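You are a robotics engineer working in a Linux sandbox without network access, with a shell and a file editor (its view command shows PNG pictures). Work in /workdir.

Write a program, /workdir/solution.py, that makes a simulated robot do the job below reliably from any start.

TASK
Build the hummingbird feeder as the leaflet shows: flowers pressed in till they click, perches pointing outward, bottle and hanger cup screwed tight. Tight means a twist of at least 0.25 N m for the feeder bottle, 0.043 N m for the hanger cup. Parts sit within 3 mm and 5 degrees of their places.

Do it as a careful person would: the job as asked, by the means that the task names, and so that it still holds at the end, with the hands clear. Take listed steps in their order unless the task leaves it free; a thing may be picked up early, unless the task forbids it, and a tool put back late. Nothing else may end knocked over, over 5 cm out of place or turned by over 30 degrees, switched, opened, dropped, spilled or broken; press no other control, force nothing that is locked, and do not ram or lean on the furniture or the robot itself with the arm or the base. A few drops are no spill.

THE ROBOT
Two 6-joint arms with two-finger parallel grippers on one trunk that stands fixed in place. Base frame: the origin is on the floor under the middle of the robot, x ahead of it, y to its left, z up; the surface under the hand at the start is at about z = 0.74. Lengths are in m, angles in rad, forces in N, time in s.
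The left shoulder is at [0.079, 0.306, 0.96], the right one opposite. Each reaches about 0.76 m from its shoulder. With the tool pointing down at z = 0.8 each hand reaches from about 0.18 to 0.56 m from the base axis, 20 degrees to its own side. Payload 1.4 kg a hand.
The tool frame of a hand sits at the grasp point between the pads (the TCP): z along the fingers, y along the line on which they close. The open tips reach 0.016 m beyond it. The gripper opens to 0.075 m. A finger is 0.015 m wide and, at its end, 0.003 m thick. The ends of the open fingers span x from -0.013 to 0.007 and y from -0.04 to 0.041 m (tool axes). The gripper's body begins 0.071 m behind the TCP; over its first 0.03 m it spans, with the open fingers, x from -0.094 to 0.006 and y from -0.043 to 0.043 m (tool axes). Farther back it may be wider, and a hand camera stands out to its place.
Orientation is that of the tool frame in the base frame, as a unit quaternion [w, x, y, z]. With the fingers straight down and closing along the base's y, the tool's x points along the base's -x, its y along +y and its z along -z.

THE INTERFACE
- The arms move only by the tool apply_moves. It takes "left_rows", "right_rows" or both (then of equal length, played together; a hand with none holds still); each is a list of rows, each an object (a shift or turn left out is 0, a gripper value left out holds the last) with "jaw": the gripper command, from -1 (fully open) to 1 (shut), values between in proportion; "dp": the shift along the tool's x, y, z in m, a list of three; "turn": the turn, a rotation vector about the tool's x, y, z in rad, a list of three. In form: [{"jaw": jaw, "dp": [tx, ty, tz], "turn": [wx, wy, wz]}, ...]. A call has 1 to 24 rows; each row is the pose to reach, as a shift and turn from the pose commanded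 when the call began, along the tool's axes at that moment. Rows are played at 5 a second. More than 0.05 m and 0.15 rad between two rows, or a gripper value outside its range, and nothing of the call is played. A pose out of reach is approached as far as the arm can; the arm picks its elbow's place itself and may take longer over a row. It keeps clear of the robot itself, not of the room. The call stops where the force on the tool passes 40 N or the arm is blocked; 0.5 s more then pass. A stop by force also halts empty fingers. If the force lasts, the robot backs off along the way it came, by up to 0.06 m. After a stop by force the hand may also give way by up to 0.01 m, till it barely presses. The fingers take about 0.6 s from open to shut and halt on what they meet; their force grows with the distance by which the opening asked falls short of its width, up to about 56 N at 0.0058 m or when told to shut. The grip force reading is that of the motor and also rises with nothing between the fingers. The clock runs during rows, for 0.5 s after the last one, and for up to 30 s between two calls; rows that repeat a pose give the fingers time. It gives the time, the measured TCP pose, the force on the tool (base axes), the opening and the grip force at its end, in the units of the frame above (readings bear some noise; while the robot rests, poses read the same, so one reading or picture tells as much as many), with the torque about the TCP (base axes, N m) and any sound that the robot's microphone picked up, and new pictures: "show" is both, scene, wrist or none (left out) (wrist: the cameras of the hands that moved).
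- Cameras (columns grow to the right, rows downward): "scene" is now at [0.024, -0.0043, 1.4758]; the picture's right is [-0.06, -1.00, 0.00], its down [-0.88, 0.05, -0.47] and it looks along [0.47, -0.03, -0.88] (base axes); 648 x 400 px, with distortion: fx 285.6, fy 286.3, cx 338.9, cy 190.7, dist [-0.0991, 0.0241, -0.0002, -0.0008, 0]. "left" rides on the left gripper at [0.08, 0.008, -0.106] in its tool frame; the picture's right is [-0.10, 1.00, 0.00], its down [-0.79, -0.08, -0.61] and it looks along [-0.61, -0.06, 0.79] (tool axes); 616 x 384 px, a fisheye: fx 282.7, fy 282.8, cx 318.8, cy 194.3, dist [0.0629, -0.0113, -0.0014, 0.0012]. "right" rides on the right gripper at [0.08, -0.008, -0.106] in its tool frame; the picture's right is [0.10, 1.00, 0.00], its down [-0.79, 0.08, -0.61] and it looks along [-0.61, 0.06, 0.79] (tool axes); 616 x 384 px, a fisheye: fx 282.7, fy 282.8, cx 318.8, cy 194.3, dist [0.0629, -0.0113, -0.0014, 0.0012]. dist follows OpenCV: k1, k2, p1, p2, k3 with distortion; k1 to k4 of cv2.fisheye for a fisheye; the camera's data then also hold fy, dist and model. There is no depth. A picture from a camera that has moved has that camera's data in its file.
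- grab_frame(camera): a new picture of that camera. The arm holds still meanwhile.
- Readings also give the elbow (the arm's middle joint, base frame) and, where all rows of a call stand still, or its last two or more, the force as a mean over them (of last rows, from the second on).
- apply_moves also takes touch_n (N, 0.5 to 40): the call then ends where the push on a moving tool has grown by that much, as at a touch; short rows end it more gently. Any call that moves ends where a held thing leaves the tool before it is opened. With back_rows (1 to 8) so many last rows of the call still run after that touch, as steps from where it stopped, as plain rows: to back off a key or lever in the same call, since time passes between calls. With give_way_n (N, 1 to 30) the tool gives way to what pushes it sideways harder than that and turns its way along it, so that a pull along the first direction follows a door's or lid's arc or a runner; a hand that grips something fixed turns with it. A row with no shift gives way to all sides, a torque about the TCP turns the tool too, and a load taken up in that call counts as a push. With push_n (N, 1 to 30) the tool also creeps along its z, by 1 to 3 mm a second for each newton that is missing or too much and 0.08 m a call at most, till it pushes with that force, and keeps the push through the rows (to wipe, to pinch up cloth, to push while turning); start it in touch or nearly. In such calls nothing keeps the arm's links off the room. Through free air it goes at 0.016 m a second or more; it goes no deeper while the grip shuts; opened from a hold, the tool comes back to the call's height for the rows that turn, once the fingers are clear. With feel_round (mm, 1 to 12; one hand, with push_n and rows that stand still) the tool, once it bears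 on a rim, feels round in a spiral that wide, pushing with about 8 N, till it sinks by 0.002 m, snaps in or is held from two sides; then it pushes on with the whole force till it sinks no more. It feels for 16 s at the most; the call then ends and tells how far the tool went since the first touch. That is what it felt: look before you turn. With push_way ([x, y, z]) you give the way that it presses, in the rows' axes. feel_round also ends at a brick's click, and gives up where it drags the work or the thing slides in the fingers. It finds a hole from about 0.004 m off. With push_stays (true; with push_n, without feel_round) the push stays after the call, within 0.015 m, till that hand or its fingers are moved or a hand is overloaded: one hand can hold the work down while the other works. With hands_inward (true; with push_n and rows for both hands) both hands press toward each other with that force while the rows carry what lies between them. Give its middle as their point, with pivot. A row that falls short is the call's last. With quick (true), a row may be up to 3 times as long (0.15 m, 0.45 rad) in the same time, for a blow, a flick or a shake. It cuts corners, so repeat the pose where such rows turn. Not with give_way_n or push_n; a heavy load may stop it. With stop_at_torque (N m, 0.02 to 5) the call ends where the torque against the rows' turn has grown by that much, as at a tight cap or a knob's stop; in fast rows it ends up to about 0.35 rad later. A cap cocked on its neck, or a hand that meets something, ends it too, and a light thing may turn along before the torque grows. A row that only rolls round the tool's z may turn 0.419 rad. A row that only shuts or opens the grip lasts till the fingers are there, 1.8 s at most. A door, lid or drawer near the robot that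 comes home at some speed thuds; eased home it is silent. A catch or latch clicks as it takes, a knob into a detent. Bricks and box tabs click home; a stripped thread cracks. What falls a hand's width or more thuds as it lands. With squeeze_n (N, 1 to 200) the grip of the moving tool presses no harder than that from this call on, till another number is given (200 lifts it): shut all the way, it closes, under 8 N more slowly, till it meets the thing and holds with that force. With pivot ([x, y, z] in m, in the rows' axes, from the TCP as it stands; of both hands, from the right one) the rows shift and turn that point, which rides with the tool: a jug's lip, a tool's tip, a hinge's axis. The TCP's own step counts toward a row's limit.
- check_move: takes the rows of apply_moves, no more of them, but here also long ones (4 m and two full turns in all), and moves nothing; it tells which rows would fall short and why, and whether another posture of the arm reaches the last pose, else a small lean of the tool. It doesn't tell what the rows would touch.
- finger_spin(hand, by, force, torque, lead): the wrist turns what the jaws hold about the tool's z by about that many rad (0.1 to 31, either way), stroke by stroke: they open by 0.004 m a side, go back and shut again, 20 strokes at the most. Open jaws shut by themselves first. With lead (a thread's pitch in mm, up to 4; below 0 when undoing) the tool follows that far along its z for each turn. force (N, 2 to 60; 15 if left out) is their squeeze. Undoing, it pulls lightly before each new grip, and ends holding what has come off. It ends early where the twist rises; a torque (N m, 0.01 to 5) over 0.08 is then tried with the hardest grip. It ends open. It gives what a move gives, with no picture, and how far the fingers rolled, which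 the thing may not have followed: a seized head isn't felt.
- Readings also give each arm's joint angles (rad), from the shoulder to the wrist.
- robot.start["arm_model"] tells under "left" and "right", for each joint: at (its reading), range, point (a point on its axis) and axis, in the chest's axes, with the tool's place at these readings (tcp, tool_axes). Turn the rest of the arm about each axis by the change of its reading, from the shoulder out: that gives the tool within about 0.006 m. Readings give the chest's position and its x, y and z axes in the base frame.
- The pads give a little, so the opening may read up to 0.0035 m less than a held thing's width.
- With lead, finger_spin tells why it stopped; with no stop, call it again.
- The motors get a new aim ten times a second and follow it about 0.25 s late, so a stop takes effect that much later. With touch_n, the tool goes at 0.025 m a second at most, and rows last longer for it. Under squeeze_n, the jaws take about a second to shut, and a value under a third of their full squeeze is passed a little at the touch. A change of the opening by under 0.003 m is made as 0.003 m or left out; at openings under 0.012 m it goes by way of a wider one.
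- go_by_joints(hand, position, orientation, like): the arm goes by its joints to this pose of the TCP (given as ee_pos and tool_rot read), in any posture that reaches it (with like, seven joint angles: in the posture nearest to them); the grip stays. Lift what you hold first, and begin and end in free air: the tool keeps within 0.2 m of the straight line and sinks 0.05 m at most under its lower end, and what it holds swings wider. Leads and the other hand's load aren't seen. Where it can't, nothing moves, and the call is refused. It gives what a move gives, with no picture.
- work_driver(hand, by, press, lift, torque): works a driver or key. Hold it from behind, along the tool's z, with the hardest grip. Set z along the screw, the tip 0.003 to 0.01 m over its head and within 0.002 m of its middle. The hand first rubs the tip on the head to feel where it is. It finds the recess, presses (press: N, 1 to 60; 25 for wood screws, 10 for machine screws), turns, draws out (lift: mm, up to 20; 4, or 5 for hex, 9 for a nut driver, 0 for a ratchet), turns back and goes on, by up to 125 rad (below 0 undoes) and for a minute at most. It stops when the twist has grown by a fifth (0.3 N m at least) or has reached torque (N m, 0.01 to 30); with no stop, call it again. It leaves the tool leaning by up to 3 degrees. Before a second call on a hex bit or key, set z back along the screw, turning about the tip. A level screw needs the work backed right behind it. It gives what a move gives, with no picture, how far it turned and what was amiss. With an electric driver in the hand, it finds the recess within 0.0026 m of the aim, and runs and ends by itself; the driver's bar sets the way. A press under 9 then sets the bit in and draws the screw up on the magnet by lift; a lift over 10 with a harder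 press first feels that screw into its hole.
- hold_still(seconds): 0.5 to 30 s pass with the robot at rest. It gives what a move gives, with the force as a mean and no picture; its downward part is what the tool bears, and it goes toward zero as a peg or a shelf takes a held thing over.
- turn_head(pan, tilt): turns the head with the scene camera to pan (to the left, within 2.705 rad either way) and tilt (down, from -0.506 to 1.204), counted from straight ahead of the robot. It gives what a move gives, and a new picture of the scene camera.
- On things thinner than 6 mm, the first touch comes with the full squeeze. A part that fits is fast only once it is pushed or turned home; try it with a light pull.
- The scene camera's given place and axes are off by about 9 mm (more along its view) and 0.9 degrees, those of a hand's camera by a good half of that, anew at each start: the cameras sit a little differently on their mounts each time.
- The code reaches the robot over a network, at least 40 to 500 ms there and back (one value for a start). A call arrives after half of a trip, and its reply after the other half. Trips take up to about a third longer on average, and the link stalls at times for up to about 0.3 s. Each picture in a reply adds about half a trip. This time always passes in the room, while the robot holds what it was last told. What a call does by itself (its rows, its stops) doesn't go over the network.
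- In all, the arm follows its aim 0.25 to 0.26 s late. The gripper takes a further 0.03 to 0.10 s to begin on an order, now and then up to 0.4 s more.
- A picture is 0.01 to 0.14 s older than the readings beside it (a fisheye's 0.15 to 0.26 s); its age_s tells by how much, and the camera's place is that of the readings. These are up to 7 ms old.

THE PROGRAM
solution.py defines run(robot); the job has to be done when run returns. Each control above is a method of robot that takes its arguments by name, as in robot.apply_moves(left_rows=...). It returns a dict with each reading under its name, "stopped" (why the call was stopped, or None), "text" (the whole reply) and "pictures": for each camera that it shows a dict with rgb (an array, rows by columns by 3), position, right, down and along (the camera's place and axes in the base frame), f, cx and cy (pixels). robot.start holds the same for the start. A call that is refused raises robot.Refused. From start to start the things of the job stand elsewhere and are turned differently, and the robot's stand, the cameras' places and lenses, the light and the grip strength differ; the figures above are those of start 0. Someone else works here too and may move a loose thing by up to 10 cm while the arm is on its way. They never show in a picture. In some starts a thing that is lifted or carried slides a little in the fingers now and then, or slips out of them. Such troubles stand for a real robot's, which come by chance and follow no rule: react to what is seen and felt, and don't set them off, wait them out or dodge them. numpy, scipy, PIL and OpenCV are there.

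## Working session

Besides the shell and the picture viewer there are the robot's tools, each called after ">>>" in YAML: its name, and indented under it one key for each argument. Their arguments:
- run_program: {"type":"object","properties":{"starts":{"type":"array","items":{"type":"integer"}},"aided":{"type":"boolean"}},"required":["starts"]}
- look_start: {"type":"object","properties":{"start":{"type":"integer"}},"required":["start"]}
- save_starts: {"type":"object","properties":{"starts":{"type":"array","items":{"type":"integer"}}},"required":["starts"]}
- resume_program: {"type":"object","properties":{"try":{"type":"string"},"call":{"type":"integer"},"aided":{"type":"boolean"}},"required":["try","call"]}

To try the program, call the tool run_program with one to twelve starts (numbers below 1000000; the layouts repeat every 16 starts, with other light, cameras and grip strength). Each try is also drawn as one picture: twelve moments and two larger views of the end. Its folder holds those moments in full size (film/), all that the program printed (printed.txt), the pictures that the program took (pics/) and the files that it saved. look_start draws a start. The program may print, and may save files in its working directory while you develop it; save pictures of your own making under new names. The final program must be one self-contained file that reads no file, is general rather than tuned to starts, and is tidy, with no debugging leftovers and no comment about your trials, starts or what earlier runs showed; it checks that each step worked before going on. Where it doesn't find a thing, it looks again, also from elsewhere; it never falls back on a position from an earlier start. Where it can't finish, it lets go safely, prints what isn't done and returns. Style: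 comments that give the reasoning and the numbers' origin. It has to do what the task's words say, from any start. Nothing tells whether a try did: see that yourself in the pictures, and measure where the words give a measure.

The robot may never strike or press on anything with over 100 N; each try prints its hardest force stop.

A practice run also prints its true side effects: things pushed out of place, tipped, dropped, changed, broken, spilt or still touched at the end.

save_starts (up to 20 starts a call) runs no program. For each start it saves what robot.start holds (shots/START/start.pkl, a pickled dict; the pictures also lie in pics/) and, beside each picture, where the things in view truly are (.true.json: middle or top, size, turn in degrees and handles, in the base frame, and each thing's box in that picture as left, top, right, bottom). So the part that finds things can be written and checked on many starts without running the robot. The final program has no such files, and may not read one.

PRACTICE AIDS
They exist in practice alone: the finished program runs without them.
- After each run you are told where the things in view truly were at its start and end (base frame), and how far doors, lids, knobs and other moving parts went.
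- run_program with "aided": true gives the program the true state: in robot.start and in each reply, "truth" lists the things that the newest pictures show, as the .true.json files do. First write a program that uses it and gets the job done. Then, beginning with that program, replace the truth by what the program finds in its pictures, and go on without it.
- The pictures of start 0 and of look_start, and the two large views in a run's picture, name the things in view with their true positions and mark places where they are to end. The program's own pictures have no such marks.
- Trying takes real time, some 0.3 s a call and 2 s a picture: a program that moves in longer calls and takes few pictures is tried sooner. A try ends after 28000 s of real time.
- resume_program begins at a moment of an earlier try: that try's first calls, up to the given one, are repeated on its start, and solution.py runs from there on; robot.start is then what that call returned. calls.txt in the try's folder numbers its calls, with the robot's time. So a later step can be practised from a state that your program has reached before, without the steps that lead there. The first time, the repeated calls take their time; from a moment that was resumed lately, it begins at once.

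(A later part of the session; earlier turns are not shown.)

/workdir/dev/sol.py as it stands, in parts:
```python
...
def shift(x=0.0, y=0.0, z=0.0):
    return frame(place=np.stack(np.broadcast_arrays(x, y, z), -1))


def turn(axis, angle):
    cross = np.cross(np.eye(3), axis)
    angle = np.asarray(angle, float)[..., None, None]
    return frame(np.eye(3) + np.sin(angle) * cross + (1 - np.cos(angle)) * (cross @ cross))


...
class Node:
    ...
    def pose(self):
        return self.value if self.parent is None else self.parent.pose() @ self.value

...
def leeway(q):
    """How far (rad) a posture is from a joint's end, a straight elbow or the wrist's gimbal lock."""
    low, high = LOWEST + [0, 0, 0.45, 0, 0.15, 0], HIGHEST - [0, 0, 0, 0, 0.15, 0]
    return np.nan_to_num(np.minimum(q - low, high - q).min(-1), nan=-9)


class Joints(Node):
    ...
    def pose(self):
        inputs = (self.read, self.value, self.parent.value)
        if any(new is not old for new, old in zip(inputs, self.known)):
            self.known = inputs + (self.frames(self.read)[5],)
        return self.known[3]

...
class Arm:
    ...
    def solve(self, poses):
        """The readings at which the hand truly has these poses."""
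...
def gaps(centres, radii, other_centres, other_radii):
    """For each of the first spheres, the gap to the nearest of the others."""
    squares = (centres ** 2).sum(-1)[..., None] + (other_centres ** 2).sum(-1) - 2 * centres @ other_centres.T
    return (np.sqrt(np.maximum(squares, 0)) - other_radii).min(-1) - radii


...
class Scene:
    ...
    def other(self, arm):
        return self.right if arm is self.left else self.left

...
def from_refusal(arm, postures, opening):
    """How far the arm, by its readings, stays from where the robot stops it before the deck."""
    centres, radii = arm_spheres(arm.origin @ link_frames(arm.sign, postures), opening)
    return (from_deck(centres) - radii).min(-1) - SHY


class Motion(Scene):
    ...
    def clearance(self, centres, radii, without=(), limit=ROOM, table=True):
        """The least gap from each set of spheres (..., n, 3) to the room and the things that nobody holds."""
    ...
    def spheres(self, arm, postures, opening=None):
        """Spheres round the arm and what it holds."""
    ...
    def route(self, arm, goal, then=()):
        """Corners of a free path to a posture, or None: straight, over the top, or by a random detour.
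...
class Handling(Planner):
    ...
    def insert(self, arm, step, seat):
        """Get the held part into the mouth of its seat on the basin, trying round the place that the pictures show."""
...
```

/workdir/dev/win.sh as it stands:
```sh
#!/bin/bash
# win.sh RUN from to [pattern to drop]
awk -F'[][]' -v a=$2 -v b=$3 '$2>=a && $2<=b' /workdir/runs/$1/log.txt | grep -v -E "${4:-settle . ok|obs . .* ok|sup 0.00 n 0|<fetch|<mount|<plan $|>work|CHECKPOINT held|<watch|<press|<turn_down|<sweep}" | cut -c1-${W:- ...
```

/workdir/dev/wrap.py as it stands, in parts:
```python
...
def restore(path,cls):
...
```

```bash
cd /workdir; W=170 dev/win.sh 046_start65 738 1265 'settle . ok|obs . (basin|cover|flower|cup|bottle).* ok|sup 0.00 n 0|<fetch|<mount|<plan $|>work|CHECKPOINT held|<press|<watch|>grasp .* basin|plan_slide|IDENT.*None|plunge'
```

```text
[738] obs R perch9 ok sup 0.64 0.65 n 116 rel [0.0 0.0 0.0 mm 0.0 -0.0 0.0 deg] own 0.0 0.1s
[738] obs L perch9 NO sup 0.14 n 64 rel [0.0 0.0 0.0 mm 0.0 0.0 0.0 deg] own 0.0 0.0s
[738] FAILED the basin is not where it was
[738] FAILED the perch cannot be brought to its seat
[739] >lay_down right perch9
[761] obs L perch9 ok sup 0.86 n 116 rel [0.0 -0.1 -0.1 mm -0.4 -0.1 -0.1 deg] own 0.2 0.0s
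[761] IDENT at [0.338 0.22 ] -> perch9(346.3 235.6 0.8 | yaw -132.1 tilt 35.6) [0.84 0.84 0.84 0.84 0.56 0.56] 2.4s
[796] obs L perch5 ok sup 0.93 n 102 rel [-0.3 0.5 -0.3 mm 0.4 0.1 -0.0 deg] own 0.7 0.0s
[796] IDENT at [0.401 0.019] -> perch5(396.7 62.9 1.6 | yaw -92.0 tilt 1.5) [0.92 0.92 0.43 0.41 0.38 0.31] 2.6s
[804] settle l NO 2 [-0.7 -0.2 -3.3 mm -0.4 -0.3 -0.1 deg] -> [-0.9 0.4 -2.2 mm -0.5 -0.4 -0.0 deg]
[816] >grasp left perch5 (396.8 62.9 1.5 | yaw -92.0 tilt 1.5) k60 w13 at [-0.666  0.    40.949] z [ 0.259  0.    -0.966] open 29 tilt 14 c 0.0
[820] obs L perch5 NO sup 0.00 0.00 0.00 0.00 0.00 n 105 rel [0.0 0.0 0.0 mm 0.0 0.0 0.0 deg] own 0.0 0.1s
[820] FAILED the left camera does not find the perch
[832] obs L perch9 ok sup 0.83 n 116 rel [-0.0 -0.1 0.1 mm -0.2 0.0 -0.0 deg] own 0.3 0.1s
[832] IDENT at [0.323 0.244] -> perch9(328.2 261.6 0.3 | yaw -110.4 tilt 35.8) [0.87 0.86 0.86 0.86 0.86 0.86] 4.0s
[864] obs L basin NO sup 0.28 n 70 rel [0.0 0.0 0.0 mm 0.0 0.0 0.0 deg] own 0.0 0.1s
[864] obs L perch9 ok sup 0.86 n 87 rel [-0.3 -1.3 1.2 mm -0.5 0.2 -0.2 deg] own 0.8 0.0s
[868] obs L perch5 ok sup 0.82 n 103 rel [0.0 -0.1 0.2 mm 0.1 0.0 -0.0 deg] own 0.2 0.0s
[868] IDENT at [0.395 0.235] -> perch5(398.5 276.7 3.2 | yaw -92.4 tilt 0.9) [0.9  0.9  0.9  0.6  0.59 0.41] 2.8s
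[889] >grasp left perch5 (398.4 276.8 3.1 | yaw -92.4 tilt 0.9) k65 w13 at [ 4.666  0.    40.949] z [-0.259  0.    -0.966] open 29 tilt 16 c 0.1
[894] obs L perch5 NO sup 0.00 0.00 0.08 0.10 0.15 n 122 rel [0.0 0.0 0.0 mm 0.0 0.0 0.0 deg] own 0.0 0.1s
[894] FAILED the left camera does not find the perch
[906] obs L perch9 ok sup 0.87 n 114 rel [-0.2 0.0 0.3 mm -0.2 0.5 -0.2 deg] own 0.5 0.0s
[906] IDENT at [0.278 0.199] -> perch9(297.2 203.1 1.8 | yaw -154.0 tilt 36.7) [0.88 0.88 0.88 0.87 0.58 0.47] 2.9s
[932] FAILED the left arm finds no place to look from
[968] settle l NO 2 [-0.5 1.1 -2.5 mm -0.3 -0.3 0.1 deg] -> [-1.1 1.6 -2.5 mm -0.4 -0.2 0.1 deg]
[975] settle l NO 5 [-0.9 1.0 -3.2 mm -0.3 -0.1 0.1 deg] -> [-0.8 1.3 -1.8 mm -0.5 -0.1 0.1 deg]
[982] >grasp left perch9 (297.2 203.0 1.8 | yaw -153.9 tilt 36.7) k92 w10 at [-8.487  0.    12.9  ] z [ 0.866  0.    -0.5  ] open 26 tilt 23 c 0.9
[987] obs L perch9 ok sup 0.90 n 112 rel [0.5 0.5 1.3 mm 0.1 -0.2 0.4 deg] own 0.4 0.0s
[990] obs L perch9 ok sup 0.89 n 125 rel [-0.2 0.2 0.3 mm 0.1 0.1 0.1 deg] own 0.1 0.0s
[996] settle l NO 5 [-0.4 -1.3 -0.4 mm 0.6 -0.3 0.3 deg] -> [0.0 -1.2 -0.2 mm 0.6 -0.5 0.1 deg]
[998] FAILED the left fingers have not closed on the perch
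[1013] obs L perch9 ok sup 0.89 n 116 rel [-0.1 -0.1 0.4 mm -0.7 0.3 -0.3 deg] own 0.5 0.0s
[1013] IDENT at [0.284 0.193] -> perch9(296.1 204.7 1.7 | yaw -152.6 tilt 36.1) [0.9  0.89 0.89 0.89 0.88 0.34] 2.5s
[1037] check_move: left hand would fall short: row 20, 21, 22, 23, 24 (row 20: the arm would meet the robot's body; short by 0.008 m and 0.035 rad; no clear posture reach
[1038] check_move: left hand would fall short: row 17, 18, 19, 20, 21, 22, 23, 24 (row 17: the arm would meet the robot's body; short by 0.005 m and 0.0 rad; no clear pos
[1039] check_move: left hand would fall short: row 20, 21, 22, 23, 24 (row 20: the arm would meet the robot's body; short by 0.005 m and 0.0 rad; no clear posture reaches
[1088] settle l NO 2 [-0.3 -0.6 -3.4 mm 0.2 -0.3 0.1 deg] -> [-0.7 -1.2 -2.6 mm 0.2 -0.4 0.0 deg]
[1095] settle l NO 5 [-0.6 -0.6 -2.6 mm 0.1 -0.3 0.1 deg] -> [-0.3 -0.9 -2.0 mm 0.1 -0.2 0.0 deg]
[1102] >grasp left perch9 (296.0 204.6 1.8 | yaw -152.6 tilt 36.1) k92 w10 at [-8.487  0.    12.9  ] z [ 0.866  0.    -0.5  ] open 26 tilt 24 c 3.9
[1107] obs L perch9 ok sup 0.89 n 119 rel [0.4 1.0 1.2 mm 0.2 0.1 0.3 deg] own 0.5 0.0s
[1110] settle l NO 2 [1.4 -1.6 -2.1 mm 0.4 -0.5 0.2 deg] -> [1.1 -0.9 -1.1 mm 0.3 -0.4 0.0 deg]
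[1111] obs L perch9 ok sup 0.90 n 132 rel [-0.4 0.7 0.2 mm 0.3 0.1 0.2 deg] own 0.1 0.0s
[1117] settle l NO 5 [0.6 -1.4 -0.5 mm 0.3 -0.6 0.3 deg] -> [0.5 -1.3 -0.1 mm 0.2 -0.7 0.3 deg]
[1119] FAILED the left fingers have not closed on the perch
[1134] obs L perch9 ok sup 0.87 n 117 rel [-0.1 -0.0 0.2 mm -0.3 0.4 -0.2 deg] own 0.4 0.0s
[1134] IDENT at [0.284 0.193] -> perch9(295.6 205.6 1.2 | yaw -151.1 tilt 36.2) [0.89 0.89 0.89 0.89 0.55 0.55] 2.4s
[1142] obs L perch5 ok sup 0.81 n 110 rel [0.0 0.1 -0.1 mm -0.0 -0.0 -0.1 deg] own 0.1 0.0s
[1142] IDENT at [0.251 0.052] -> perch5(279.4 53.6 3.2 | yaw -166.0 tilt 0.8) [0.86 0.85 0.85 0.84 0.84 0.69] 2.9s
[1150] settle l NO 2 [-0.1 -0.9 -3.0 mm 0.3 -0.0 0.0 deg] -> [-0.1 -1.3 -2.2 mm 0.4 -0.0 -0.0 deg]
[1157] settle l NO 5 [-0.1 -0.7 -3.0 mm 0.6 0.0 0.1 deg] -> [0.2 -1.0 -2.2 mm 0.7 0.1 0.0 deg]
[1164] >grasp right perch5 (279.5 53.5 3.1 | yaw -166.0 tilt 0.8) k63 w13 at [ 2.   0.  41.3] z [ 0.  0. -1.] open 29 tilt 1 c 0.0
[1172] obs R perch5 ok sup 0.00 0.00 0.83 n 105 rel [-10.7 -65.8 0.4 mm 0.8 -1.2 -20.2 deg] own 66.6 0.1s
[1172] FAILED the perch is not where it was
[1172] >grasp right perch5 (273.9 119.9 3.3 | yaw 173.7 tilt 1.0) k62 w13 at [ 2.   0.  41.3] z [ 0.  0. -1.] open 29 tilt 1 c 1.1
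[1177] obs R perch5 ok sup 0.80 n 72 rel [-1.1 -0.4 -0.9 mm 0.2 1.0 0.0 deg] own 1.5 0.1s
[1179] obs R perch5 ok sup 0.84 n 78 rel [-0.6 -0.1 0.1 mm 0.2 0.1 -0.0 deg] own 0.4 0.0s
[1184] obs R perch5 ok sup 0.77 0.76 n 82 rel [-0.8 -0.5 1.8 mm -0.8 1.2 -0.5 deg] own 2.0 0.1s
[1184] <take width 13.2 grip off [0.5 -0.0 -1.1 mm 0.8 1.4 0.3 deg]
[1184] >insert right seat [-32.5   -56.292   3.4  ] basin (339.0 107.1 0.4 | yaw -70.6 tilt 0.0)
[1187] obs R perch5 ok sup 0.73 0.75 n 83 rel [-0.1 0.1 0.2 mm 0.3 0.1 -0.1 deg] own 0.3 0.3s
[1189] obs R perch5 ok sup 0.76 0.77 n 82 rel [-0.1 0.0 0.1 mm 0.1 -0.0 -0.0 deg] own 0.1 0.1s
[1193] obs R perch5 ok sup 0.75 0.74 n 68 rel [-0.0 -0.0 0.0 mm -0.0 0.0 0.0 deg] own 0.0 0.1s
[1200] obs R perch5 ok sup 0.57 0.84 n 71 rel [-2.7 0.0 -1.8 mm 0.0 3.6 0.1 deg] own 3.1 0.1s
[1200] in_place perch 3 aside 2.6 height 3.3 angle 3.2
[1200] FAILED the perch is not on its seat
[1205] >grasp right perch5 (277.5 117.5 6.6 | yaw 170.5 tilt 3.0) k63 w13 at [ 2.   0.  41.3] z [ 0.  0. -1.] open 29 tilt 3 c 0.0
[1210] obs R perch5 ok sup 0.25 0.80 n 103 rel [3.3 -0.1 -3.1 mm 0.2 -0.5 0.2 deg] own 1.2 0.1s
[1213] obs R perch5 ok sup 0.83 n 110 rel [0.1 0.2 -0.4 mm 0.2 -0.2 -0.0 deg] own 0.2 0.0s
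[1224] obs R perch5 ok sup 0.85 n 100 rel [0.0 0.1 -1.2 mm 0.3 -0.6 -0.1 deg] own 1.1 0.0s
[1224] in_place perch 3 aside 1.4 height -0.5 angle 2.4
[1224] CHECKPOINT mounted perch 3 t=1783 cpu=176
[1224] >grasp right perch7 (528.6 -277.1 11.2 | yaw -51.5 tilt 44.2) k50 w13 at [-8.3  0.  31. ] z [1. 0. 0.] open 29 tilt 50 c 0.6
[1229] obs R perch7 ok sup 0.77 0.76 n 82 rel [0.4 -0.7 -0.3 mm -0.2 -0.2 0.2 deg] own 0.2 0.1s
[1233] obs R perch7 ok sup 0.74 0.74 n 87 rel [0.0 -0.1 0.4 mm -0.1 -0.2 -0.1 deg] own 0.1 0.1s
[1239] obs R perch7 ok sup 0.77 0.78 n 108 rel [1.4 -0.7 0.5 mm -0.9 -0.7 -0.1 deg] own 1.7 0.1s
[1239] <take width 13.4 grip off [-0.9 0.1 1.5 mm 0.0 -0.4 -0.7 deg]
[1239] >hand_over right k133 w10 at [0.  9.8 8. ] z [-0. -1. -0.] at (405.8 -110.2 88.1 | yaw -149.7 tilt 141.5)
[1243] obs R perch7 ok sup 0.69 0.81 n 109 rel [2.9 0.2 0.0 mm 0.7 -1.8 0.1 deg] own 2.9 0.1s
[1249] obs L perch7 ok sup 0.78 n 95 rel [-2.7 -0.0 -0.8 mm 0.2 0.3 -0.0 deg] own 0.6 0.0s
[1252] settle l NO 2 [0.2 4.9 -1.9 mm -0.6 0.2 -0.0 deg] -> [-0.2 3.2 -1.3 mm -0.3 0.1 -0.0 deg]
[1253] obs L perch7 ok sup 0.77 0.79 n 104 rel [-1.2 -0.8 -0.2 mm 0.1 0.0 0.0 deg] own 0.1 0.1s
[1259] settle l NO 5 [-1.0 3.0 0.5 mm -0.4 -0.2 0.2 deg] -> [-1.4 2.8 0.4 mm -0.3 -0.1 0.1 deg]
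[1261] FAILED the left fingers have not closed on the perch
[1264] >lay_down right perch7
```

```bash
cd /workdir; for n in 998 1119 1261; do sed -n "$((n-1)),$((n+1))p" runs/046_start65/calls.txt | cut -c1-220; done; cd tmp/m; python3 - <<'E'
import sys; sys.path.insert(0,'/workdir/dev')
from t7 import *
for n in (998,1119,1261):
    j=restore(f'/workdir/runs/046_start65/ck/{n}.pkl',Job); print(n,j.left.width,j.left.span,j.left.force)
E
cd /workdir; python3 dev/ov.py 046:65 0990L_perch 1111L_perch 1253L_perch 1249L_perch
```

```text
997 1447.8 s apply_moves
998 1449.2 s apply_moves
999 1450.1 s apply_moves
1118 1614.8 s apply_moves
1119 1616.0 s apply_moves
1120 1617.0 s apply_moves
1260 1844.8 s apply_moves
1261 1846.4 s apply_moves
1262 1847.3 s apply_moves
998 0.0132 0.0101 [0.9 0.5 0. ]
1119 0.0132 0.0101 [-0.1  1.   0.5]
1261 0.0 0.0101 [-0.2 -0.1  1.2]
4
```

View /workdir/tmp/a.png

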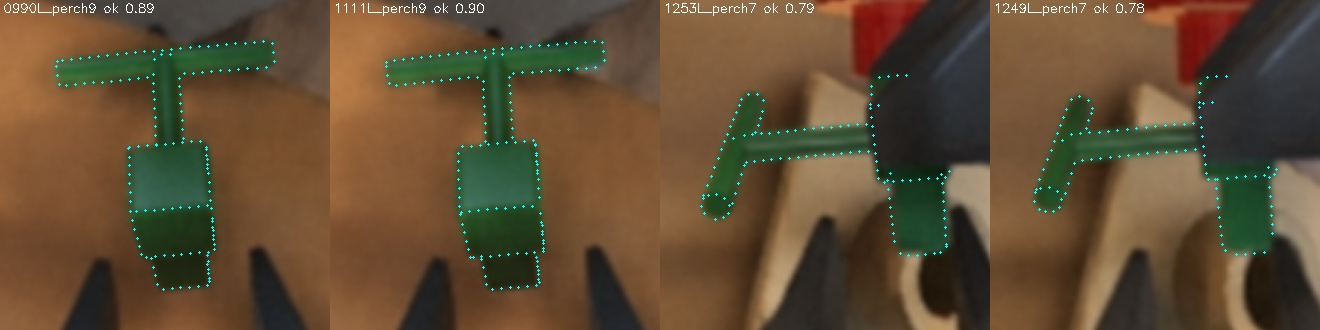

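```bash
cd /workdir; W=170 dev/win.sh 046_start65 1875 2500 'settle . ok|obs . (basin|cover|flower|bottle|perch).* ok|sup 0.00 n 0|<fetch|<mount|<plan $|>work|CHECKPOINT held|<press|<watch|IDENT.*None|plunge|turn_down|sweep|settle' | head -90
```

```text
[1875] CHECKPOINT mounted bottle t=2738 cpu=233
[1875] CHECKPOINT stage hanger cup t=2738 cpu=233
[1880] <plan_slide (365.2 68.5 0.9 | yaw -154.5 tilt 0.0) unease 0.0 edge 0.253 none
[1880] >grasp right cup (380.7 -420.4 7.4 | yaw 54.6 tilt 45.4) k271 w45 at [-5.389  3.111 30.223] z [ 0.612 -0.354 -0.707] open 61 tilt 2 c 0.0
[1884] obs R cup NO sup 0.13 0.15 0.55 0.54 0.23 n 173 rel [0.0 0.0 0.0 mm 0.0 0.0 0.0 deg] own 0.0 0.2s
[1884] FAILED the right camera does not find the hanger cup
[1897] obs R cup ok sup 0.69 n 137 rel [-0.0 0.9 -0.2 mm 2.8 -0.2 -1.5 deg] own 0.8 0.0s
[1897] IDENT at [ 0.398 -0.425] -> cup(379.5 -423.3 8.2 | yaw 59.0 tilt 45.6) [0.63 0.62 0.61 0.61 0.61 0.61] 3.0s
[1897] <plan_slide (365.2 68.5 0.9 | yaw -154.5 tilt 0.0) unease 0.0 edge 0.253 none
[1897] >grasp right cup (379.5 -423.3 8.2 | yaw 59.0 tilt 45.6) k175 w45 at [ 0.     6.223 30.223] z [-0.    -0.707 -0.707] open 61 tilt 2 c 0.0
[1902] obs R cup ok sup 0.68 0.72 n 186 rel [-1.6 -0.7 -0.6 mm -0.5 0.7 0.4 deg] own 1.2 0.1s
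[1904] obs R cup ok sup 0.64 0.70 n 210 rel [0.3 -1.0 -0.0 mm -1.2 -0.2 -0.6 deg] own 0.8 0.1s
[1909] obs R cup ok sup 0.72 0.73 n 242 rel [0.5 -0.3 0.4 mm -1.5 0.2 0.7 deg] own 0.7 0.1s
[1909] <take width 45.4 grip off [0.2 -0.1 -1.3 mm -0.2 -1.6 -0.6 deg]
[1909] FAILED no hand can mount the hanger cup as it is held
[1909] >lay_down right cup
[1930] obs L cup ok sup 0.77 n 211 rel [-0.0 -0.1 -0.1 mm 0.5 -0.1 -4.4 deg] own 0.1 0.0s
[1930] IDENT at [0.404 0.232] -> cup(386.9 243.6 6.0 | yaw 94.2 tilt 45.0) [0.73 0.72 0.72 0.71 0.71 0.7 ] 3.8s
[1930] <plan_slide (365.2 68.5 0.7 | yaw -154.5 tilt 0.0) unease 0.0 edge 0.253 none
[1930] >grasp left cup (386.9 243.6 6.0 | yaw 94.2 tilt 45.0) k77 w45 at [ 3.811  2.2   31.621] z [-0.433 -0.25  -0.866] open 61 tilt 15 c 0.1
[1935] obs L cup ok sup 0.72 0.76 n 176 rel [1.0 0.6 -0.6 mm -0.3 0.1 1.0 deg] own 0.2 0.1s
[1938] obs L cup ok sup 0.76 0.78 n 189 rel [0.0 0.3 -0.1 mm -0.2 0.2 0.5 deg] own 0.0 0.1s
[1946] obs L cup ok sup 0.81 n 204 rel [-0.4 0.2 -0.3 mm -0.4 0.5 0.7 deg] own 0.5 0.1s
[1946] <take width 45.4 grip off [0.9 -0.2 -0.8 mm -1.0 -1.3 -0.8 deg]
[1946] >hand_over left k228 w45 at [-4.4    7.621 24.   ] z [ 0.5   -0.866 -0.   ] at (400.9 -118.4 99.5 | yaw -133.7 tilt 109.8)
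[1952] obs L cup ok sup 0.65 0.65 n 203 rel [-0.1 -0.1 -0.1 mm -0.1 -0.1 0.1 deg] own 0.1 0.1s
[1956] obs R cup ok sup 0.89 n 53 rel [-0.6 0.2 3.2 mm -0.0 -0.0 0.3 deg] own 0.1 0.1s
[1959] obs R cup ok sup 0.85 n 57 rel [-0.5 0.5 0.9 mm -0.0 -0.1 -0.2 deg] own 0.0 0.1s
[1969] obs R cup ok sup 0.59 0.60 0.57 0.58 0.56 0.61 0.59 0.59 0.59 0.58 0.58 0.59 0.57 0.57 n 191 rel [-0.6 -0.3 -0.4 mm 0.1 0.7 1.4 deg] own 0.7 0.6s
[1969] <hand_over width 45.4 grip off [-0.3 0.3 -1.3 mm 1.9 -0.6 -0.7 deg]
[1969] >hand_over right k72 w45 at [-0.  -0.  32.8] z [ 0.  0. -1.] at (327.5 -108.3 144.0 | yaw 103.4 tilt 141.3)
[1969] FAILED the left arm finds no free way
[1969] >lay_down right cup
[1994] obs L cup ok sup 0.64 n 174 rel [0.2 0.2 0.1 mm 0.1 0.2 -0.6 deg] own 0.3 0.0s
[1994] IDENT at [0.335 0.229] -> cup(315.6 252.1 23.1 | yaw 46.6 tilt 90.1) [0.74 0.74 0.73 0.73 0.73 0.73] 4.7s
[1994] <plan_slide (365.3 68.6 0.7 | yaw -154.5 tilt 0.0) unease 5.0 edge 0.253 -> (345.3 48.6 0.7 | yaw -179.5 tilt 0.0) 0.0
[1994] >grasp left basin (365.3 68.6 0.7 | yaw -154.5 tilt 0.0) k56 w17 at [-37.288 -64.585  21.576] z [ 0.354  0.612 -0.707] open 33 tilt 45 c 5.2
[2016] <plan_slide (354.3 52.8 0.2 | yaw -178.5 tilt 0.1) unease 0.8 edge 0.253 none
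[2016] >grasp left cup (315.7 252.1 22.9 | yaw 46.6 tilt 90.1) k12 w45 at [-8.8  0.  24. ] z [1. 0. 0.] open 61 tilt 9 c 0.0
[2021] obs L cup ok sup 0.77 n 134 rel [-0.2 0.3 -1.1 mm -0.1 0.1 0.2 deg] own 0.1 0.1s
[2025] obs L cup ok sup 0.82 n 143 rel [-0.6 0.3 -0.1 mm -0.0 -0.0 0.3 deg] own 0.1 0.0s
[2035] obs L cup ok sup 0.69 0.72 n 153 rel [0.1 -0.9 -0.3 mm -0.1 -0.5 -1.1 deg] own 0.9 0.1s
[2035] <take width 45.4 grip off [-1.3 0.1 -2.3 mm 0.5 -1.1 -0.1 deg]
[2035] FAILED no hand can mount the hanger cup as it is held
[2035] >lay_down left cup
[2053] obs L cup ok sup 0.78 n 148 rel [-0.0 0.0 0.0 mm 0.1 -0.2 -1.1 deg] own 0.0 0.1s
[2053] IDENT at [0.338 0.235] -> cup(337.4 221.0 22.8 | yaw -179.8 tilt 90.0) [0.73 0.72 0.72 0.72 0.71 0.71] 4.6s
[2053] <plan_slide (352.7 51.7 -0.0 | yaw -178.6 tilt 0.1) unease 0.6 edge 0.253 none
[2053] >grasp left cup (337.4 221.0 22.8 | yaw -179.8 tilt 90.0) k180 w45 at [ 0.   8.8 24. ] z [-0. -1. -0.] open 61 tilt 12 c 0.0
[2058] obs L cup ok sup 0.67 0.67 n 199 rel [-0.5 -1.1 0.6 mm -0.3 -0.1 -0.3 deg] own 0.6 0.1s
[2062] obs L cup ok sup 0.67 0.67 n 218 rel [0.0 0.4 0.3 mm -0.1 0.0 -0.0 deg] own 0.2 0.1s
[2072] obs L cup ok sup 0.73 0.69 n 241 rel [-0.3 0.3 0.5 mm -0.5 0.0 -1.0 deg] own 0.7 0.1s
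[2072] <take width 45.6 grip off [0.4 -0.3 -3.3 mm -2.0 0.2 0.1 deg]
[2072] FAILED no hand can mount the hanger cup as it is held
[2072] >lay_down left cup
[2090] obs L cup ok sup 0.71 n 198 rel [-0.0 -0.2 0.0 mm -0.3 0.0 -0.4 deg] own 0.2 0.1s
[2090] IDENT at [0.338 0.166] -> cup(349.5 193.1 22.8 | yaw -44.8 tilt 89.6) [0.74 0.73 0.73 0.73 0.73 0.72] 5.5s
[2090] <plan_slide (352.5 51.7 0.1 | yaw -178.6 tilt 0.1) unease 0.6 edge 0.253 none
[2090] >grasp left cup (349.5 193.1 22.8 | yaw -44.8 tilt 89.6) k180 w45 at [ 0.   8.8 24. ] z [-0. -1. -0.] open 61 tilt 12 c 0.0
[2094] obs L cup ok sup 0.69 0.71 n 199 rel [-0.1 -0.4 -0.4 mm 0.0 -0.1 -0.2 deg] own 0.2 0.1s
[2098] obs L cup ok sup 0.76 0.76 n 217 rel [0.0 0.2 -0.4 mm -0.1 -0.1 -0.4 deg] own 0.0 0.1s
[2108] obs L cup ok sup 0.72 0.72 n 240 rel [-1.0 -0.3 0.4 mm 0.3 -0.0 0.2 deg] own 1.1 0.1s
[2108] <take width 45.6 grip off [1.2 0.1 -2.1 mm 0.9 -0.9 -0.2 deg]
[2108] FAILED no hand can mount the hanger cup as it is held
[2108] >lay_down left cup
[2125] obs L cup ok sup 0.67 n 185 rel [-0.4 -0.3 0.2 mm -0.1 0.1 -0.4 deg] own 0.6 0.0s
[2125] IDENT at [0.401 0.235] -> cup(397.6 262.7 21.9 | yaw -1.8 tilt 89.6) [0.73 0.73 0.72 0.72 0.72 0.72] 4.0s
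[2125] <plan_slide (352.5 51.7 0.1 | yaw -178.6 tilt 0.1) unease 5.6 edge 0.253 -> (352.5 -8.3 0.1 | yaw -178.6 tilt 0.1) 0.3
[2127] >grasp right basin (352.5 51.7 0.1 | yaw -178.6 tilt 0.1) k32 w17 at [-37.288  64.585  21.576] z [ 0.354 -0.612 -0.707] open 33 tilt 45 c 5.5
[2142] <plan_slide (352.5 -4.8 0.2 | yaw -179.0 tilt 0.1) unease 0.8 edge 0.253 none
[2142] >grasp left cup (397.6 262.7 21.9 | yaw -1.8 tilt 89.6) k13 w45 at [-8.8  0.  24. ] z [1. 0. 0.] open 61 tilt 13 c 0.0
[2149] obs L cup ok sup 0.57 0.59 0.57 0.31 0.37 n 162 rel [-0.3 0.1 0.5 mm 0.1 -0.2 -0.0 deg] own 0.3 0.2s
[2153] obs L cup ok sup 0.60 0.59 0.57 0.40 0.29 n 180 rel [-0.6 0.5 0.1 mm 0.0 -0.1 0.1 deg] own 0.2 0.2s
[2163] obs L cup ok sup 0.54 0.57 0.58 0.58 0.57 0.55 0.58 0.44 0.58 0.42 0.57 0.58 0.57 0.39 n 199 rel [-0.6 -2.4 0.4 mm -1.2 0.6 -1.3 deg] own 2.5 0.6s
[2163] <take width 45.6 grip off [0.4 -0.2 -4.1 mm 0.0 -0.7 -1.1 deg]
[2163] >hand_over left k169 w45 at [-0.  -0.  32.8] z [ 0.  0. -1.] at (331.5 88.6 154.6 | yaw -117.3 tilt 140.8)
[2166] obs L cup ok sup 0.52 0.50 0.52 0.46 0.54 0.51 0.51 0.42 0.48 0.31 0.46 0.52 0.50 0.36 n 199 rel [-0.0 -0.1 -0.0 mm -0.0 -0.0 -0.7 deg] own 0.1 1.2s
[2172] obs R cup NO sup 0.26 0.53 0.48 0.43 0.50 0.51 0.46 0.51 0.54 0.53 0.50 0.50 0.50 0.54 n 160 rel [0.0 0.0 0.0 mm 0.0 0.0 0.0 deg] own 0.0 0.6s
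[2172] FAILED the right camera does not find the hanger cup
[2172] >lay_down left cup
[2195] obs L cup ok sup 0.79 n 162 rel [0.0 0.1 -0.1 mm -0.0 0.0 0.3 deg] own 0.1 0.1s
[2195] IDENT at [0.389 0.178] -> cup(389.0 158.6 22.6 | yaw -179.5 tilt 90.3) [0.78 0.78 0.78 0.78 0.77 0.77] 4.4s
[2195] <plan_slide (351.3 -3.2 0.1 | yaw -179.0 tilt 0.1) unease 1.0 edge 0.253 none
[2195] >grasp left cup (389.0 158.6 22.6 | yaw -179.5 tilt 90.3) k228 w45 at [-4.4    7.621 24.   ] z [ 0.5   -0.866 -0.   ] open 61 tilt 7 c 0.0
[2200] obs L cup ok sup 0.67 0.67 n 191 rel [-0.6 -0.3 0.7 mm -0.0 -0.3 -0.1 deg] own 0.5 0.1s
[2204] obs L cup ok sup 0.72 0.81 n 206 rel [0.2 0.2 0.5 mm -0.4 -0.7 -4.5 deg] own 0.2 0.1s
[2214] obs L cup ok sup 0.71 0.69 n 223 rel [0.5 0.1 0.7 mm -0.2 -0.5 -2.0 deg] own 0.9 0.1s
[2214] <take width 45.1 grip off [-0.9 -0.4 -3.2 mm -2.8 0.0 0.4 deg]
[2214] >hand_over left k73 w45 at [-0.  -0.  32.8] z [ 0.  0. -1.] at (332.6 90.2 154.6 | yaw -117.0 tilt 140.8)
[2218] obs L cup ok sup 0.39 0.63 0.66 0.63 0.68 0.66 0.66 0.67 0.52 0.52 0.61 0.60 0.58 0.55 n 225 rel [2.2 -3.8 -1.3 mm -0.6 0.2 -0.9 deg] own 4.6 1.4s
```

```bash
cd /workdir; grep -h -H -E "FAILED" runs/046_start*/log.txt | grep -v "not on its seat" | grep -v start74 | sed 's/runs.046_start//; s/.log.txt://; s/FAILED //' | cut -c1-110; grep -c "" /dev/null; for s in 64 65 66 67 68 69 70 71 72 73 75; do echo -n "$s: $(grep -c '>hand_over' runs/046_start$s/log.txt)/$(grep -c '<hand_over' runs/046_start$s/log.txt) "; done
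```

```text
64[551] the left arm cannot reach that far
64[666] the right arm has no room to turn the bottle
65[399] the right arm stopped: stopped in row 7 (right hand): the held thing left the tool; the commanded pose
65[571] the basin is not where it was
65[608] the basin is not where it was
65[665] the basin is not where it was
65[738] the basin is not where it was
65[738] the perch cannot be brought to its seat
65[820] the left camera does not find the perch
65[894] the left camera does not find the perch
65[932] the left arm finds no place to look from
65[998] the left fingers have not closed on the perch
65[1119] the left fingers have not closed on the perch
65[1172] the perch is not where it was
65[1261] the left fingers have not closed on the perch
65[1884] the right camera does not find the hanger cup
65[1909] no hand can mount the hanger cup as it is held
65[1969] the left arm finds no free way
65[2035] no hand can mount the hanger cup as it is held
65[2072] no hand can mount the hanger cup as it is held
65[2108] no hand can mount the hanger cup as it is held
65[2172] the right camera does not find the hanger cup
65[2247] the left arm finds no place to look from
65[2414] the left arm finds no free way
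66[149] the right arm finds no place to look from
66[496] no hand can mount the perch as it is held
66[585] the right camera does not find the perch
66[725] the right arm stopped: stopped in row 5 (right hand): the arm was blocked (hand on something outside);
66[729] there is no way to take and mount a perch
66[755] there is no way to take and mount a perch
66[760] there is no way to take and mount a perch
66[783] there is no way to take and mount a perch
66[787] there is no way to take and mount a perch
66[788] there is no way to take and mount a perch
66[807] there is no way to take and mount a perch
66[811] there is no way to take and mount a perch
66[812] there is no way to take and mount a perch
66[834] there is no way to take and mount a perch
66[838] there is no way to take and mount a perch
66[839] there is no way to take and mount a perch
67[436] the right hand does not get to the perch
67[522] the right fingers have not closed on the perch
67[546] the right fingers have not closed on the perch
67[922] the left camera does not find the bottle
68[386] the right camera does not find the perch
68[411] no hand can mount the perch as it is held
68[544] there is no way to take and mount a perch
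68[547] there is no way to take and mount a perch
68[548] there is no way to take and mount a perch
68[564] there is no way to take and mount a perch
68[568] there is no way to take and mount a perch
68[569] there is no way to take and mount a perch
68[585] there is no way to take and mount a perch
68[588] there is no way to take and mount a perch
68[589] there is no way to take and mount a perch
68[605] there is no way to take and mount a perch
68[609] there is no way to take and mount a perch
68[610] there is no way to take and mount a perch
69[828] the right arm finds no free way
69[869] the left hand does not get to the hanger cup
70[308] the right camera does not find the flower
70[551] the right arm finds no free way
70[625] the bottle is not where it was
70[666] the left arm finds no place to look from
70[667] the left arm finds no place to look from
70[985] the right arm finds no free way
72[200] the cover is not where it was
72[324] the flower has not clicked
72[823] the left hand does not get to the hanger cup
72[855] the left hand does not get to the hanger cup
72[855] the left arm finds no free way
72[855] the left arm finds no free way
72[888] the left arm finds no free way
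72[905] the left hand does not get to the hanger cup
72[937] the left hand does not get to the hanger cup
72[971] the left arm finds no free way
72[972] the left arm finds no free way
72[973] the left arm finds no free way
72[974] the left arm finds no free way
72[975] the left arm finds no free way
72[975] there is no way to take and mount a hanger cup
72[994] the left hand does not get to the hanger cup
72[1009] the left arm finds no free way
72[1025] the left hand does not get to the hanger cup
72[1075] the right hand does not get to the hanger cup
72[1105] the left arm finds no free way
72[1133] the right arm stopped: stopped in row 9 (right hand): the held thing left the tool; the commanded pos
73[518] the bottle is not where it was
73[560] the left arm finds no place to look from
73[561] the left arm finds no place to look from
73[741] the right arm finds no free way
73[776] no hand can mount the hanger cup as it is held
73[826] the right arm finds no free way
0
64: 4/4 65: 8/5 66: 10/9 67: 8/6 68: 4/4 69: 10/9 70: 6/5 71: 5/5 72: 5/4 73: 5/3 75: 4/4 
```

```bash
cd /workdir; for x in 65:1969 65:2414 69:828 70:551 70:985 72:855 73:741 73:826; do s=${x%:*}; n=${x#*:}; echo "== $x"; W=200 dev/win.sh 046_start$s $((n-6)) $n 'settle . ok|obs . .* ok|sup 0.00 n 0|<watch|<press' | tail -6; done
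```

```text
== 65:1969
[1969] <hand_over width 45.4 grip off [-0.3 0.3 -1.3 mm 1.9 -0.6 -0.7 deg]
[1969] >hand_over right k72 w45 at [-0.  -0.  32.8] z [ 0.  0. -1.] at (327.5 -108.3 144.0 | yaw 103.4 tilt 141.3)
[1969] FAILED the left arm finds no free way
[1969] >lay_down right cup
== 65:2414
[2414] in_place perch 1 aside 0.1 height -0.2 angle 0.3
[2414] FAILED the left arm finds no free way
== 69:828
[828] <hand_over width 45.7 grip off [0.7 0.1 0.7 mm -0.1 -0.3 0.2 deg]
[828] >hand_over left k24 w45 at [-0.   0.  32.8] z [ 0.  0. -1.] at (420.0 107.3 151.6 | yaw -96.3 tilt 113.9)
[828] FAILED the right arm finds no free way
== 70:551
[551] <take width 13.2 grip off [-0.1 0.1 1.3 mm -0.1 0.4 -0.5 deg]
[551] CHECKPOINT held perch9 t=1030 cpu=106
[551] <fetch None
[551] >insert right seat [-32.5    56.292   3.4  ] basin (382.4 -67.6 1.4 | yaw -37.7 tilt 0.2)
[551] FAILED the right arm finds no free way
[551] >insert right seat [-32.5    56.292   3.4  ] basin (382.4 -67.6 1.4 | yaw -37.7 tilt 0.2)
== 70:985
[982] in_place perch 2 aside 0.6 height 0.0 angle 1.6
[985] in_place perch 3 aside 0.2 height -0.1 angle 0.8
[985] CHECKPOINT stage perch 1 t=1889 cpu=147
[985] >work_through 
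[985] FAILED the right arm finds no free way
== 72:855
[849] >take_aim left lag [  7.  39.  -0. -31.  10.  10.] F [1.1 1.3 4.3]
[855] settle l NO 5 [0.9 -1.9 12.2 mm 0.4 -0.3 -0.2 deg] -> [0.7 0.2 11.3 mm 0.2 -0.2 -0.1 deg]
[855] FAILED the left hand does not get to the hanger cup
[855] FAILED the left arm finds no free way
[855] FAILED the left arm finds no free way
== 73:741
[741] FAILED the right arm finds no free way
[741] >lay_down left cup
== 73:826
[826] <hand_over width 45.6 grip off [0.8 0.1 -2.0 mm 0.7 0.6 -0.8 deg]
[826] >hand_over left k168 w45 at [-0.  -0.  32.8] z [ 0.  0. -1.] at (335.9 104.3 152.1 | yaw -110.6 tilt 141.0)
[826] FAILED the right arm finds no free way
[826] >lay_down left cup
```

```bash
cd /workdir/tmp/m; cat > ../r1.py <<'E'
import sys; sys.path.insert(0,'/workdir/dev')
from t7 import *
def parts(j,arm,q):
    c,r=j.spheres(arm,q[None]);oc,orr=j.spheres(j.other(arm),j.other(arm).q)
    return np.array([j.clearance(c,r)[0],gaps(c[0],r,oc,orr).min(),from_refusal(arm,q[None],arm.width)[0]])*1e3
for x,side in (('65:1969','left'),('65:2414','left'),('69:828','right'),('70:985','right'),('72:855','left'),('73:741','right'),('73:826','right'),('72:971','left')):
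    s,n=x.split(':');j=restore(f'/workdir/runs/046_start{s}/ck/{n}.pkl',Job);arm=getattr(j,side)
    arm.allowed=lambda c:True
    goal=arm.solve((shift(0.24, -0.47 * arm.sign, 0.96) @ turn(Z, -0.5 * arm.sign) @ DOWN)[None])[0]
    t=time.time();r=j.route(arm,goal)
    print(x,side,'route',None if r is None else len(r),'%.1fs'%(time.time()-t),'q',arm.q.round(2),'tcp',arm.pose()[:3,3].round(2),'z',arm.pose()[:3,2].round(2),'room',parts(j,arm,arm.q),'goal',parts(j,arm,goal))
    for m in (shift(z=.04),shift(-.03,0,.08)):
        q=arm.solve((m@arm.pose())[None])[0];print('    up',leeway(q).round(2),parts(j,arm,q) if leeway(q)>-1 else '')
    q=arm.solve((arm.pose()@shift(z=-.045))[None])[0];print('    back',leeway(q).round(2),parts(j,arm,q) if leeway(q)>-1 else '')
E
OMP_NUM_THREADS=1 python3 ../r1.py
```

```text
65:1969 left route None 0.7s q [ 1.06  0.61  2.18 -0.75  2.2   0.97] tcp [ 0.38 -0.09  0.83] z [ 0.88 -0.27 -0.38] room [20.    10.35  27.434] goal [ 20.    501.002  99.741]
    up 0.75 [20.    12.409 28.508]
    up 0.69 [20.    28.442 16.296]
    back 0.68 [  6.564  46.98  -13.356]
65:2414 left route 3 0.3s q [1.18 1.17 0.87 1.29 1.93 0.12] tcp [ 0.28 -0.05  0.79] z [ 0.27  0.35 -0.9 ] room [ 16.039 158.145  20.96 ] goal [ 20.    541.351  99.735]
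    up 0.13 [ 20.    147.786  26.497]
    up 0.03 [ 20.    119.473  31.685]
    back 0.03 [ 20.    127.88   16.191]
69:828 right route None 0.8s q [ 1.08  0.75  2.27 -1.18  2.36  1.49] tcp [0.38 0.09 0.83] z [ 0.94  0.25 -0.24] room [18.502  6.767  8.014] goal [ 20.    516.115  99.627]
    up 0.49 [20.    13.475 14.959]
    up 0.53 [20.    53.522 19.78 ]
    back 0.36 [-12.882  43.499 -27.612]
70:985 right route 4 0.3s q [1.   0.7  1.54 0.81 2.05 0.5 ] tcp [ 0.33 -0.02  0.82] z [ 0.41 -0.25 -0.88] room [ 19.455 257.956  23.737] goal [ 20.    543.106  99.684]
    up 0.6 [ 19.432 252.394  39.017]
    up 0.46 [ 20.    227.064  31.864]
    back 0.57 [ 20.    230.932  19.406]
72:855 left route 3 0.2s q [1.11 1.14 0.81 1.05 1.57 1.68] tcp [ 0.26 -0.21  0.79] z [ 0.06 -0.13 -0.99] room [ 14.912 139.208  13.422] goal [ 20.    538.614  99.571]
    up 0.23 [ 19.803 107.427  22.778]
    up 0.25 [20.    63.365 30.621]
    back 0.31 [ 19.336 105.076  22.152]
73:741 right route 1 0.0s q [-0.71  0.07  1.82  1.19  1.57 -0.26] tcp [ 0.24 -0.47  0.96] z [-0. -0. -1.] room [ 20.    436.566  99.697] goal [ 20.    436.639  99.648]
    up 0.19 [ 20.    436.526  99.705]
    up 0.03 [ 20.    437.071  99.996]
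    back 0.17 [ 20.    436.539  99.691]
73:826 right route 3 0.3s q [ 0.83  0.39  2.36 -0.55  0.96 -1.72] tcp [0.33 0.07 0.84] z [ 0.02  0.84 -0.55] room [20.    12.269 59.322] goal [ 20.    430.673  99.654]
    up 0.34 [20.    19.299 74.98 ]
    up 0.4 [20.    12.122 60.435]
    back 0.27 [16.449 49.271 67.131]
72:971 left route 2 0.0s q [ 0.85  0.34  2.45 -0.31  1.45 -0.12] tcp [0.29 0.01 0.79] z [ 0.31 -0.56 -0.77] room [ 10.28  332.076  19.226] goal [ 20.    538.718  99.575]
    up 0.65 [ 20.    314.359  19.685]
    up 0.65 [ 20.    284.233  12.646]
    back 0.53 [ 15.159 330.155   5.011]
```

```bash
cd /workdir; D='settle . ok|obs . (basin|cover|flower).* ok|sup 0.00 n 0|<press|<fetch|<mount|<plan $|>work|CHECKPOINT|IDENT.*None'; W=170 dev/win.sh 046_start64 520 556 "$D"; echo; W=170 dev/win.sh 046_start64 640 700 "$D|<watch"
```

```text
[523] obs L bottle ok sup 0.63 0.63 n 129 rel [-0.8 -1.4 -0.7 mm -0.8 0.4 -0.0 deg] own 1.8 0.1s
[523] <hand_over width 55.1 grip off [-0.8 0.8 0.0 mm 1.0 -0.1 0.0 deg]
[523] >insert left seat [ 0.   0.  22.8] basin (370.6 70.9 0.2 | yaw 80.6 tilt 0.2)
[529] obs L bottle ok sup 0.66 n 123 rel [-0.5 -0.6 -0.1 mm -0.3 0.2 -0.0 deg] own 0.7 0.1s
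[529] <watch 2/1 in base (-0.9 -4.0 57.0 | yaw 0.2 tilt 1.0) sd [5.7 5.7 0.6 mm 2.5 2.5 0.2 deg] F -1.0
[534] obs L bottle ok sup 0.68 n 125 rel [-0.3 -0.3 -0.1 mm -0.1 0.2 -0.0 deg] own 0.4 0.1s
[534] obs R bottle ok sup 0.76 n 86 rel [2.6 -3.0 0.0 mm -1.3 -1.1 -0.0 deg] own 3.9 0.2s
[534] <watch 2/2 in base (1.5 -7.1 56.9 | yaw 0.2 tilt 2.1) sd [2.0 1.0 0.4 mm 0.5 0.9 0.2 deg] F -1.0
[538] obs L bottle ok sup 0.67 n 121 rel [0.0 0.0 -0.1 mm -0.0 -0.0 -0.0 deg] own 0.1 0.0s
[538] obs R bottle ok sup 0.53 0.60 n 86 rel [-2.5 -1.5 -0.0 mm -0.6 1.1 0.0 deg] own 2.8 0.1s
[538] <watch 2/2 in base (-0.9 -8.5 56.8 | yaw 0.1 tilt 3.1) sd [1.3 0.9 0.3 mm 0.5 0.6 0.2 deg] F -1.0
[541] obs L bottle ok sup 0.63 0.60 n 137 rel [0.0 0.0 -0.0 mm -0.0 -0.0 -0.0 deg] own 0.0 0.1s
[541] obs R bottle ok sup 0.42 0.61 0.54 0.59 0.53 0.54 0.19 0.62 0.51 0.63 0.57 0.40 0.24 0.60 n 82 rel [-20.8 -18.7 3.3 mm -8.4 9.0 -0.0 deg] own 28.2 0.6s
[541] <watch 2/2 in base (-21.9 -18.7 44.8 | yaw -0.9 tilt 12.3) sd [2.6 2.4 0.8 mm 1.7 1.7 0.1 deg] F -2.0
[544] settle l NO 3 [21.8 18.8 3.0 mm 8.2 -9.1 0.2 deg] -> [9.3 8.6 0.3 mm 6.6 -5.8 -0.3 deg]
[545] >take_aim left lag [  4.  33. -11.  40.  27.   4.] F [-1.1  0.4  0.1]
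[547] <plunge aim [ 0.   0.  22.8] at [-10.8  -9.7  14.1] mouth 15.8 F [-1.3 -0.3  1.4]
[549] obs L bottle ok sup 0.28 0.45 0.47 0.45 0.46 0.33 0.43 0.51 0.46 0.45 0.43 0.47 0.48 0.51 n 129 rel [0.2 0.1 -0.5 mm -0.4 0.2 -0.0 deg] own 0.6 0.8s
[549] obs R bottle ok sup 0.58 0.65 n 77 rel [-4.7 -4.8 -0.1 mm -2.1 2.0 -0.0 deg] own 6.6 0.2s
[549] <watch 2/2 in base (-20.0 -19.3 36.4 | yaw 1.6 tilt 6.1) sd [1.5 1.4 0.4 mm 0.7 0.8 0.1 deg] F 1.4
[551] <load 2.1
[551] FAILED the left arm cannot reach that far
[552] >lay_down left bottle

[643] obs R bottle ok sup 0.58 0.60 n 128 rel [0.2 0.2 0.0 mm 0.1 -0.1 0.0 deg] own 0.3 0.1s
[648] obs R bottle ok sup 0.59 0.59 n 129 rel [0.2 0.1 0.0 mm 0.1 -0.1 0.0 deg] own 0.2 0.1s
[648] obs L bottle ok sup 0.40 0.68 n 72 rel [1.7 -2.2 0.5 mm -0.7 -0.9 0.0 deg] own 3.0 0.1s
[652] obs R bottle ok sup 0.56 0.59 n 130 rel [0.1 -0.0 -0.0 mm -0.0 -0.0 0.0 deg] own 0.1 0.1s
[652] obs L bottle ok sup 0.62 0.73 n 64 rel [-0.9 0.1 0.2 mm 0.2 0.3 0.0 deg] own 0.8 0.2s
[655] obs R bottle ok sup 0.56 0.62 n 130 rel [0.0 -0.0 -0.1 mm -0.0 -0.0 0.0 deg] own 0.1 0.1s
[655] obs L bottle ok sup 0.52 0.61 n 74 rel [0.8 0.1 0.1 mm 0.1 -0.4 0.0 deg] own 0.8 0.1s
[657] <plunge aim [ 0.   0.  22.8] at [ 1.  -1.3 11.6] mouth 15.8 F [1.1 1.4 0.4]
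[659] obs R bottle ok sup 0.57 0.60 n 130 rel [0.1 -0.0 -0.0 mm -0.0 -0.0 0.0 deg] own 0.1 0.2s
[659] obs L bottle ok sup 0.38 0.70 n 69 rel [-0.4 -0.1 -0.1 mm 0.1 0.1 0.0 deg] own 0.4 0.2s
[662] >screw right basin (365.0 78.6 0.7 | yaw 78.9 tilt 0.1)
[662] <sweep [20. 10.] at 145.8
[664] <turn_down 20 -> 20.3 push 7 z 144.6 F [-0.2 -1.3  5.4] Mz 0.02 w 54.8
[666] <sweep [ 5. 35.] at 135.0
[666] FAILED the right arm has no room to turn the bottle
[672] <plan_slide (364.1 77.7 0.3 | yaw 78.7 tilt 0.1) unease 2.5 edge 0.289 -> (384.1 57.7 0.3 | yaw 78.7 tilt 0.1) 0.1
[672] >grasp left basin (364.1 77.7 0.3 | yaw 78.7 tilt 0.1) k8 w17 at [74.576  0.    21.576] z [-0.707  0.    -0.707] open 33 tilt 40 c 5.0
[689] <plan_slide (380.2 62.2 0.3 | yaw 77.6 tilt 0.1) unease 0.1 edge 0.289 none
[689] >grasp left bottle (380.2 62.2 34.1 | yaw -92.4 tilt 0.1) k605 w55 at [  0.   -0.  112.8] z [-0.  0. -1.] open 71 tilt 0 c 0.0
[694] obs L bottle ok sup 0.46 0.59 0.55 0.54 0.64 0.14 0.14 0.59 0.60 0.62 0.64 0.23 0.24 0.59 n 113 rel [-1.6 2.1 -0.3 mm -0.1 -0.1 0.1 deg] own 0.1 0.6s
[696] obs L bottle ok sup 0.44 0.70 n 121 rel [1.0 -0.4 -0.3 mm 0.0 0.1 -0.0 deg] own 0.0 0.1s
[699] >screw left basin (381.0 62.4 0.1 | yaw 77.8 tilt 0.1)
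[699] <sweep [ 15. 220.] at 146.9
```

```bash
cd /workdir; python3 dev/ov.py 046:64 0534R_bottle 0538R_bottle 0541R_bottle 0541L_bottle 0549R_bottle 0549L_bottle 0648L_bottle 0659L_bottle
```

```text
8
```

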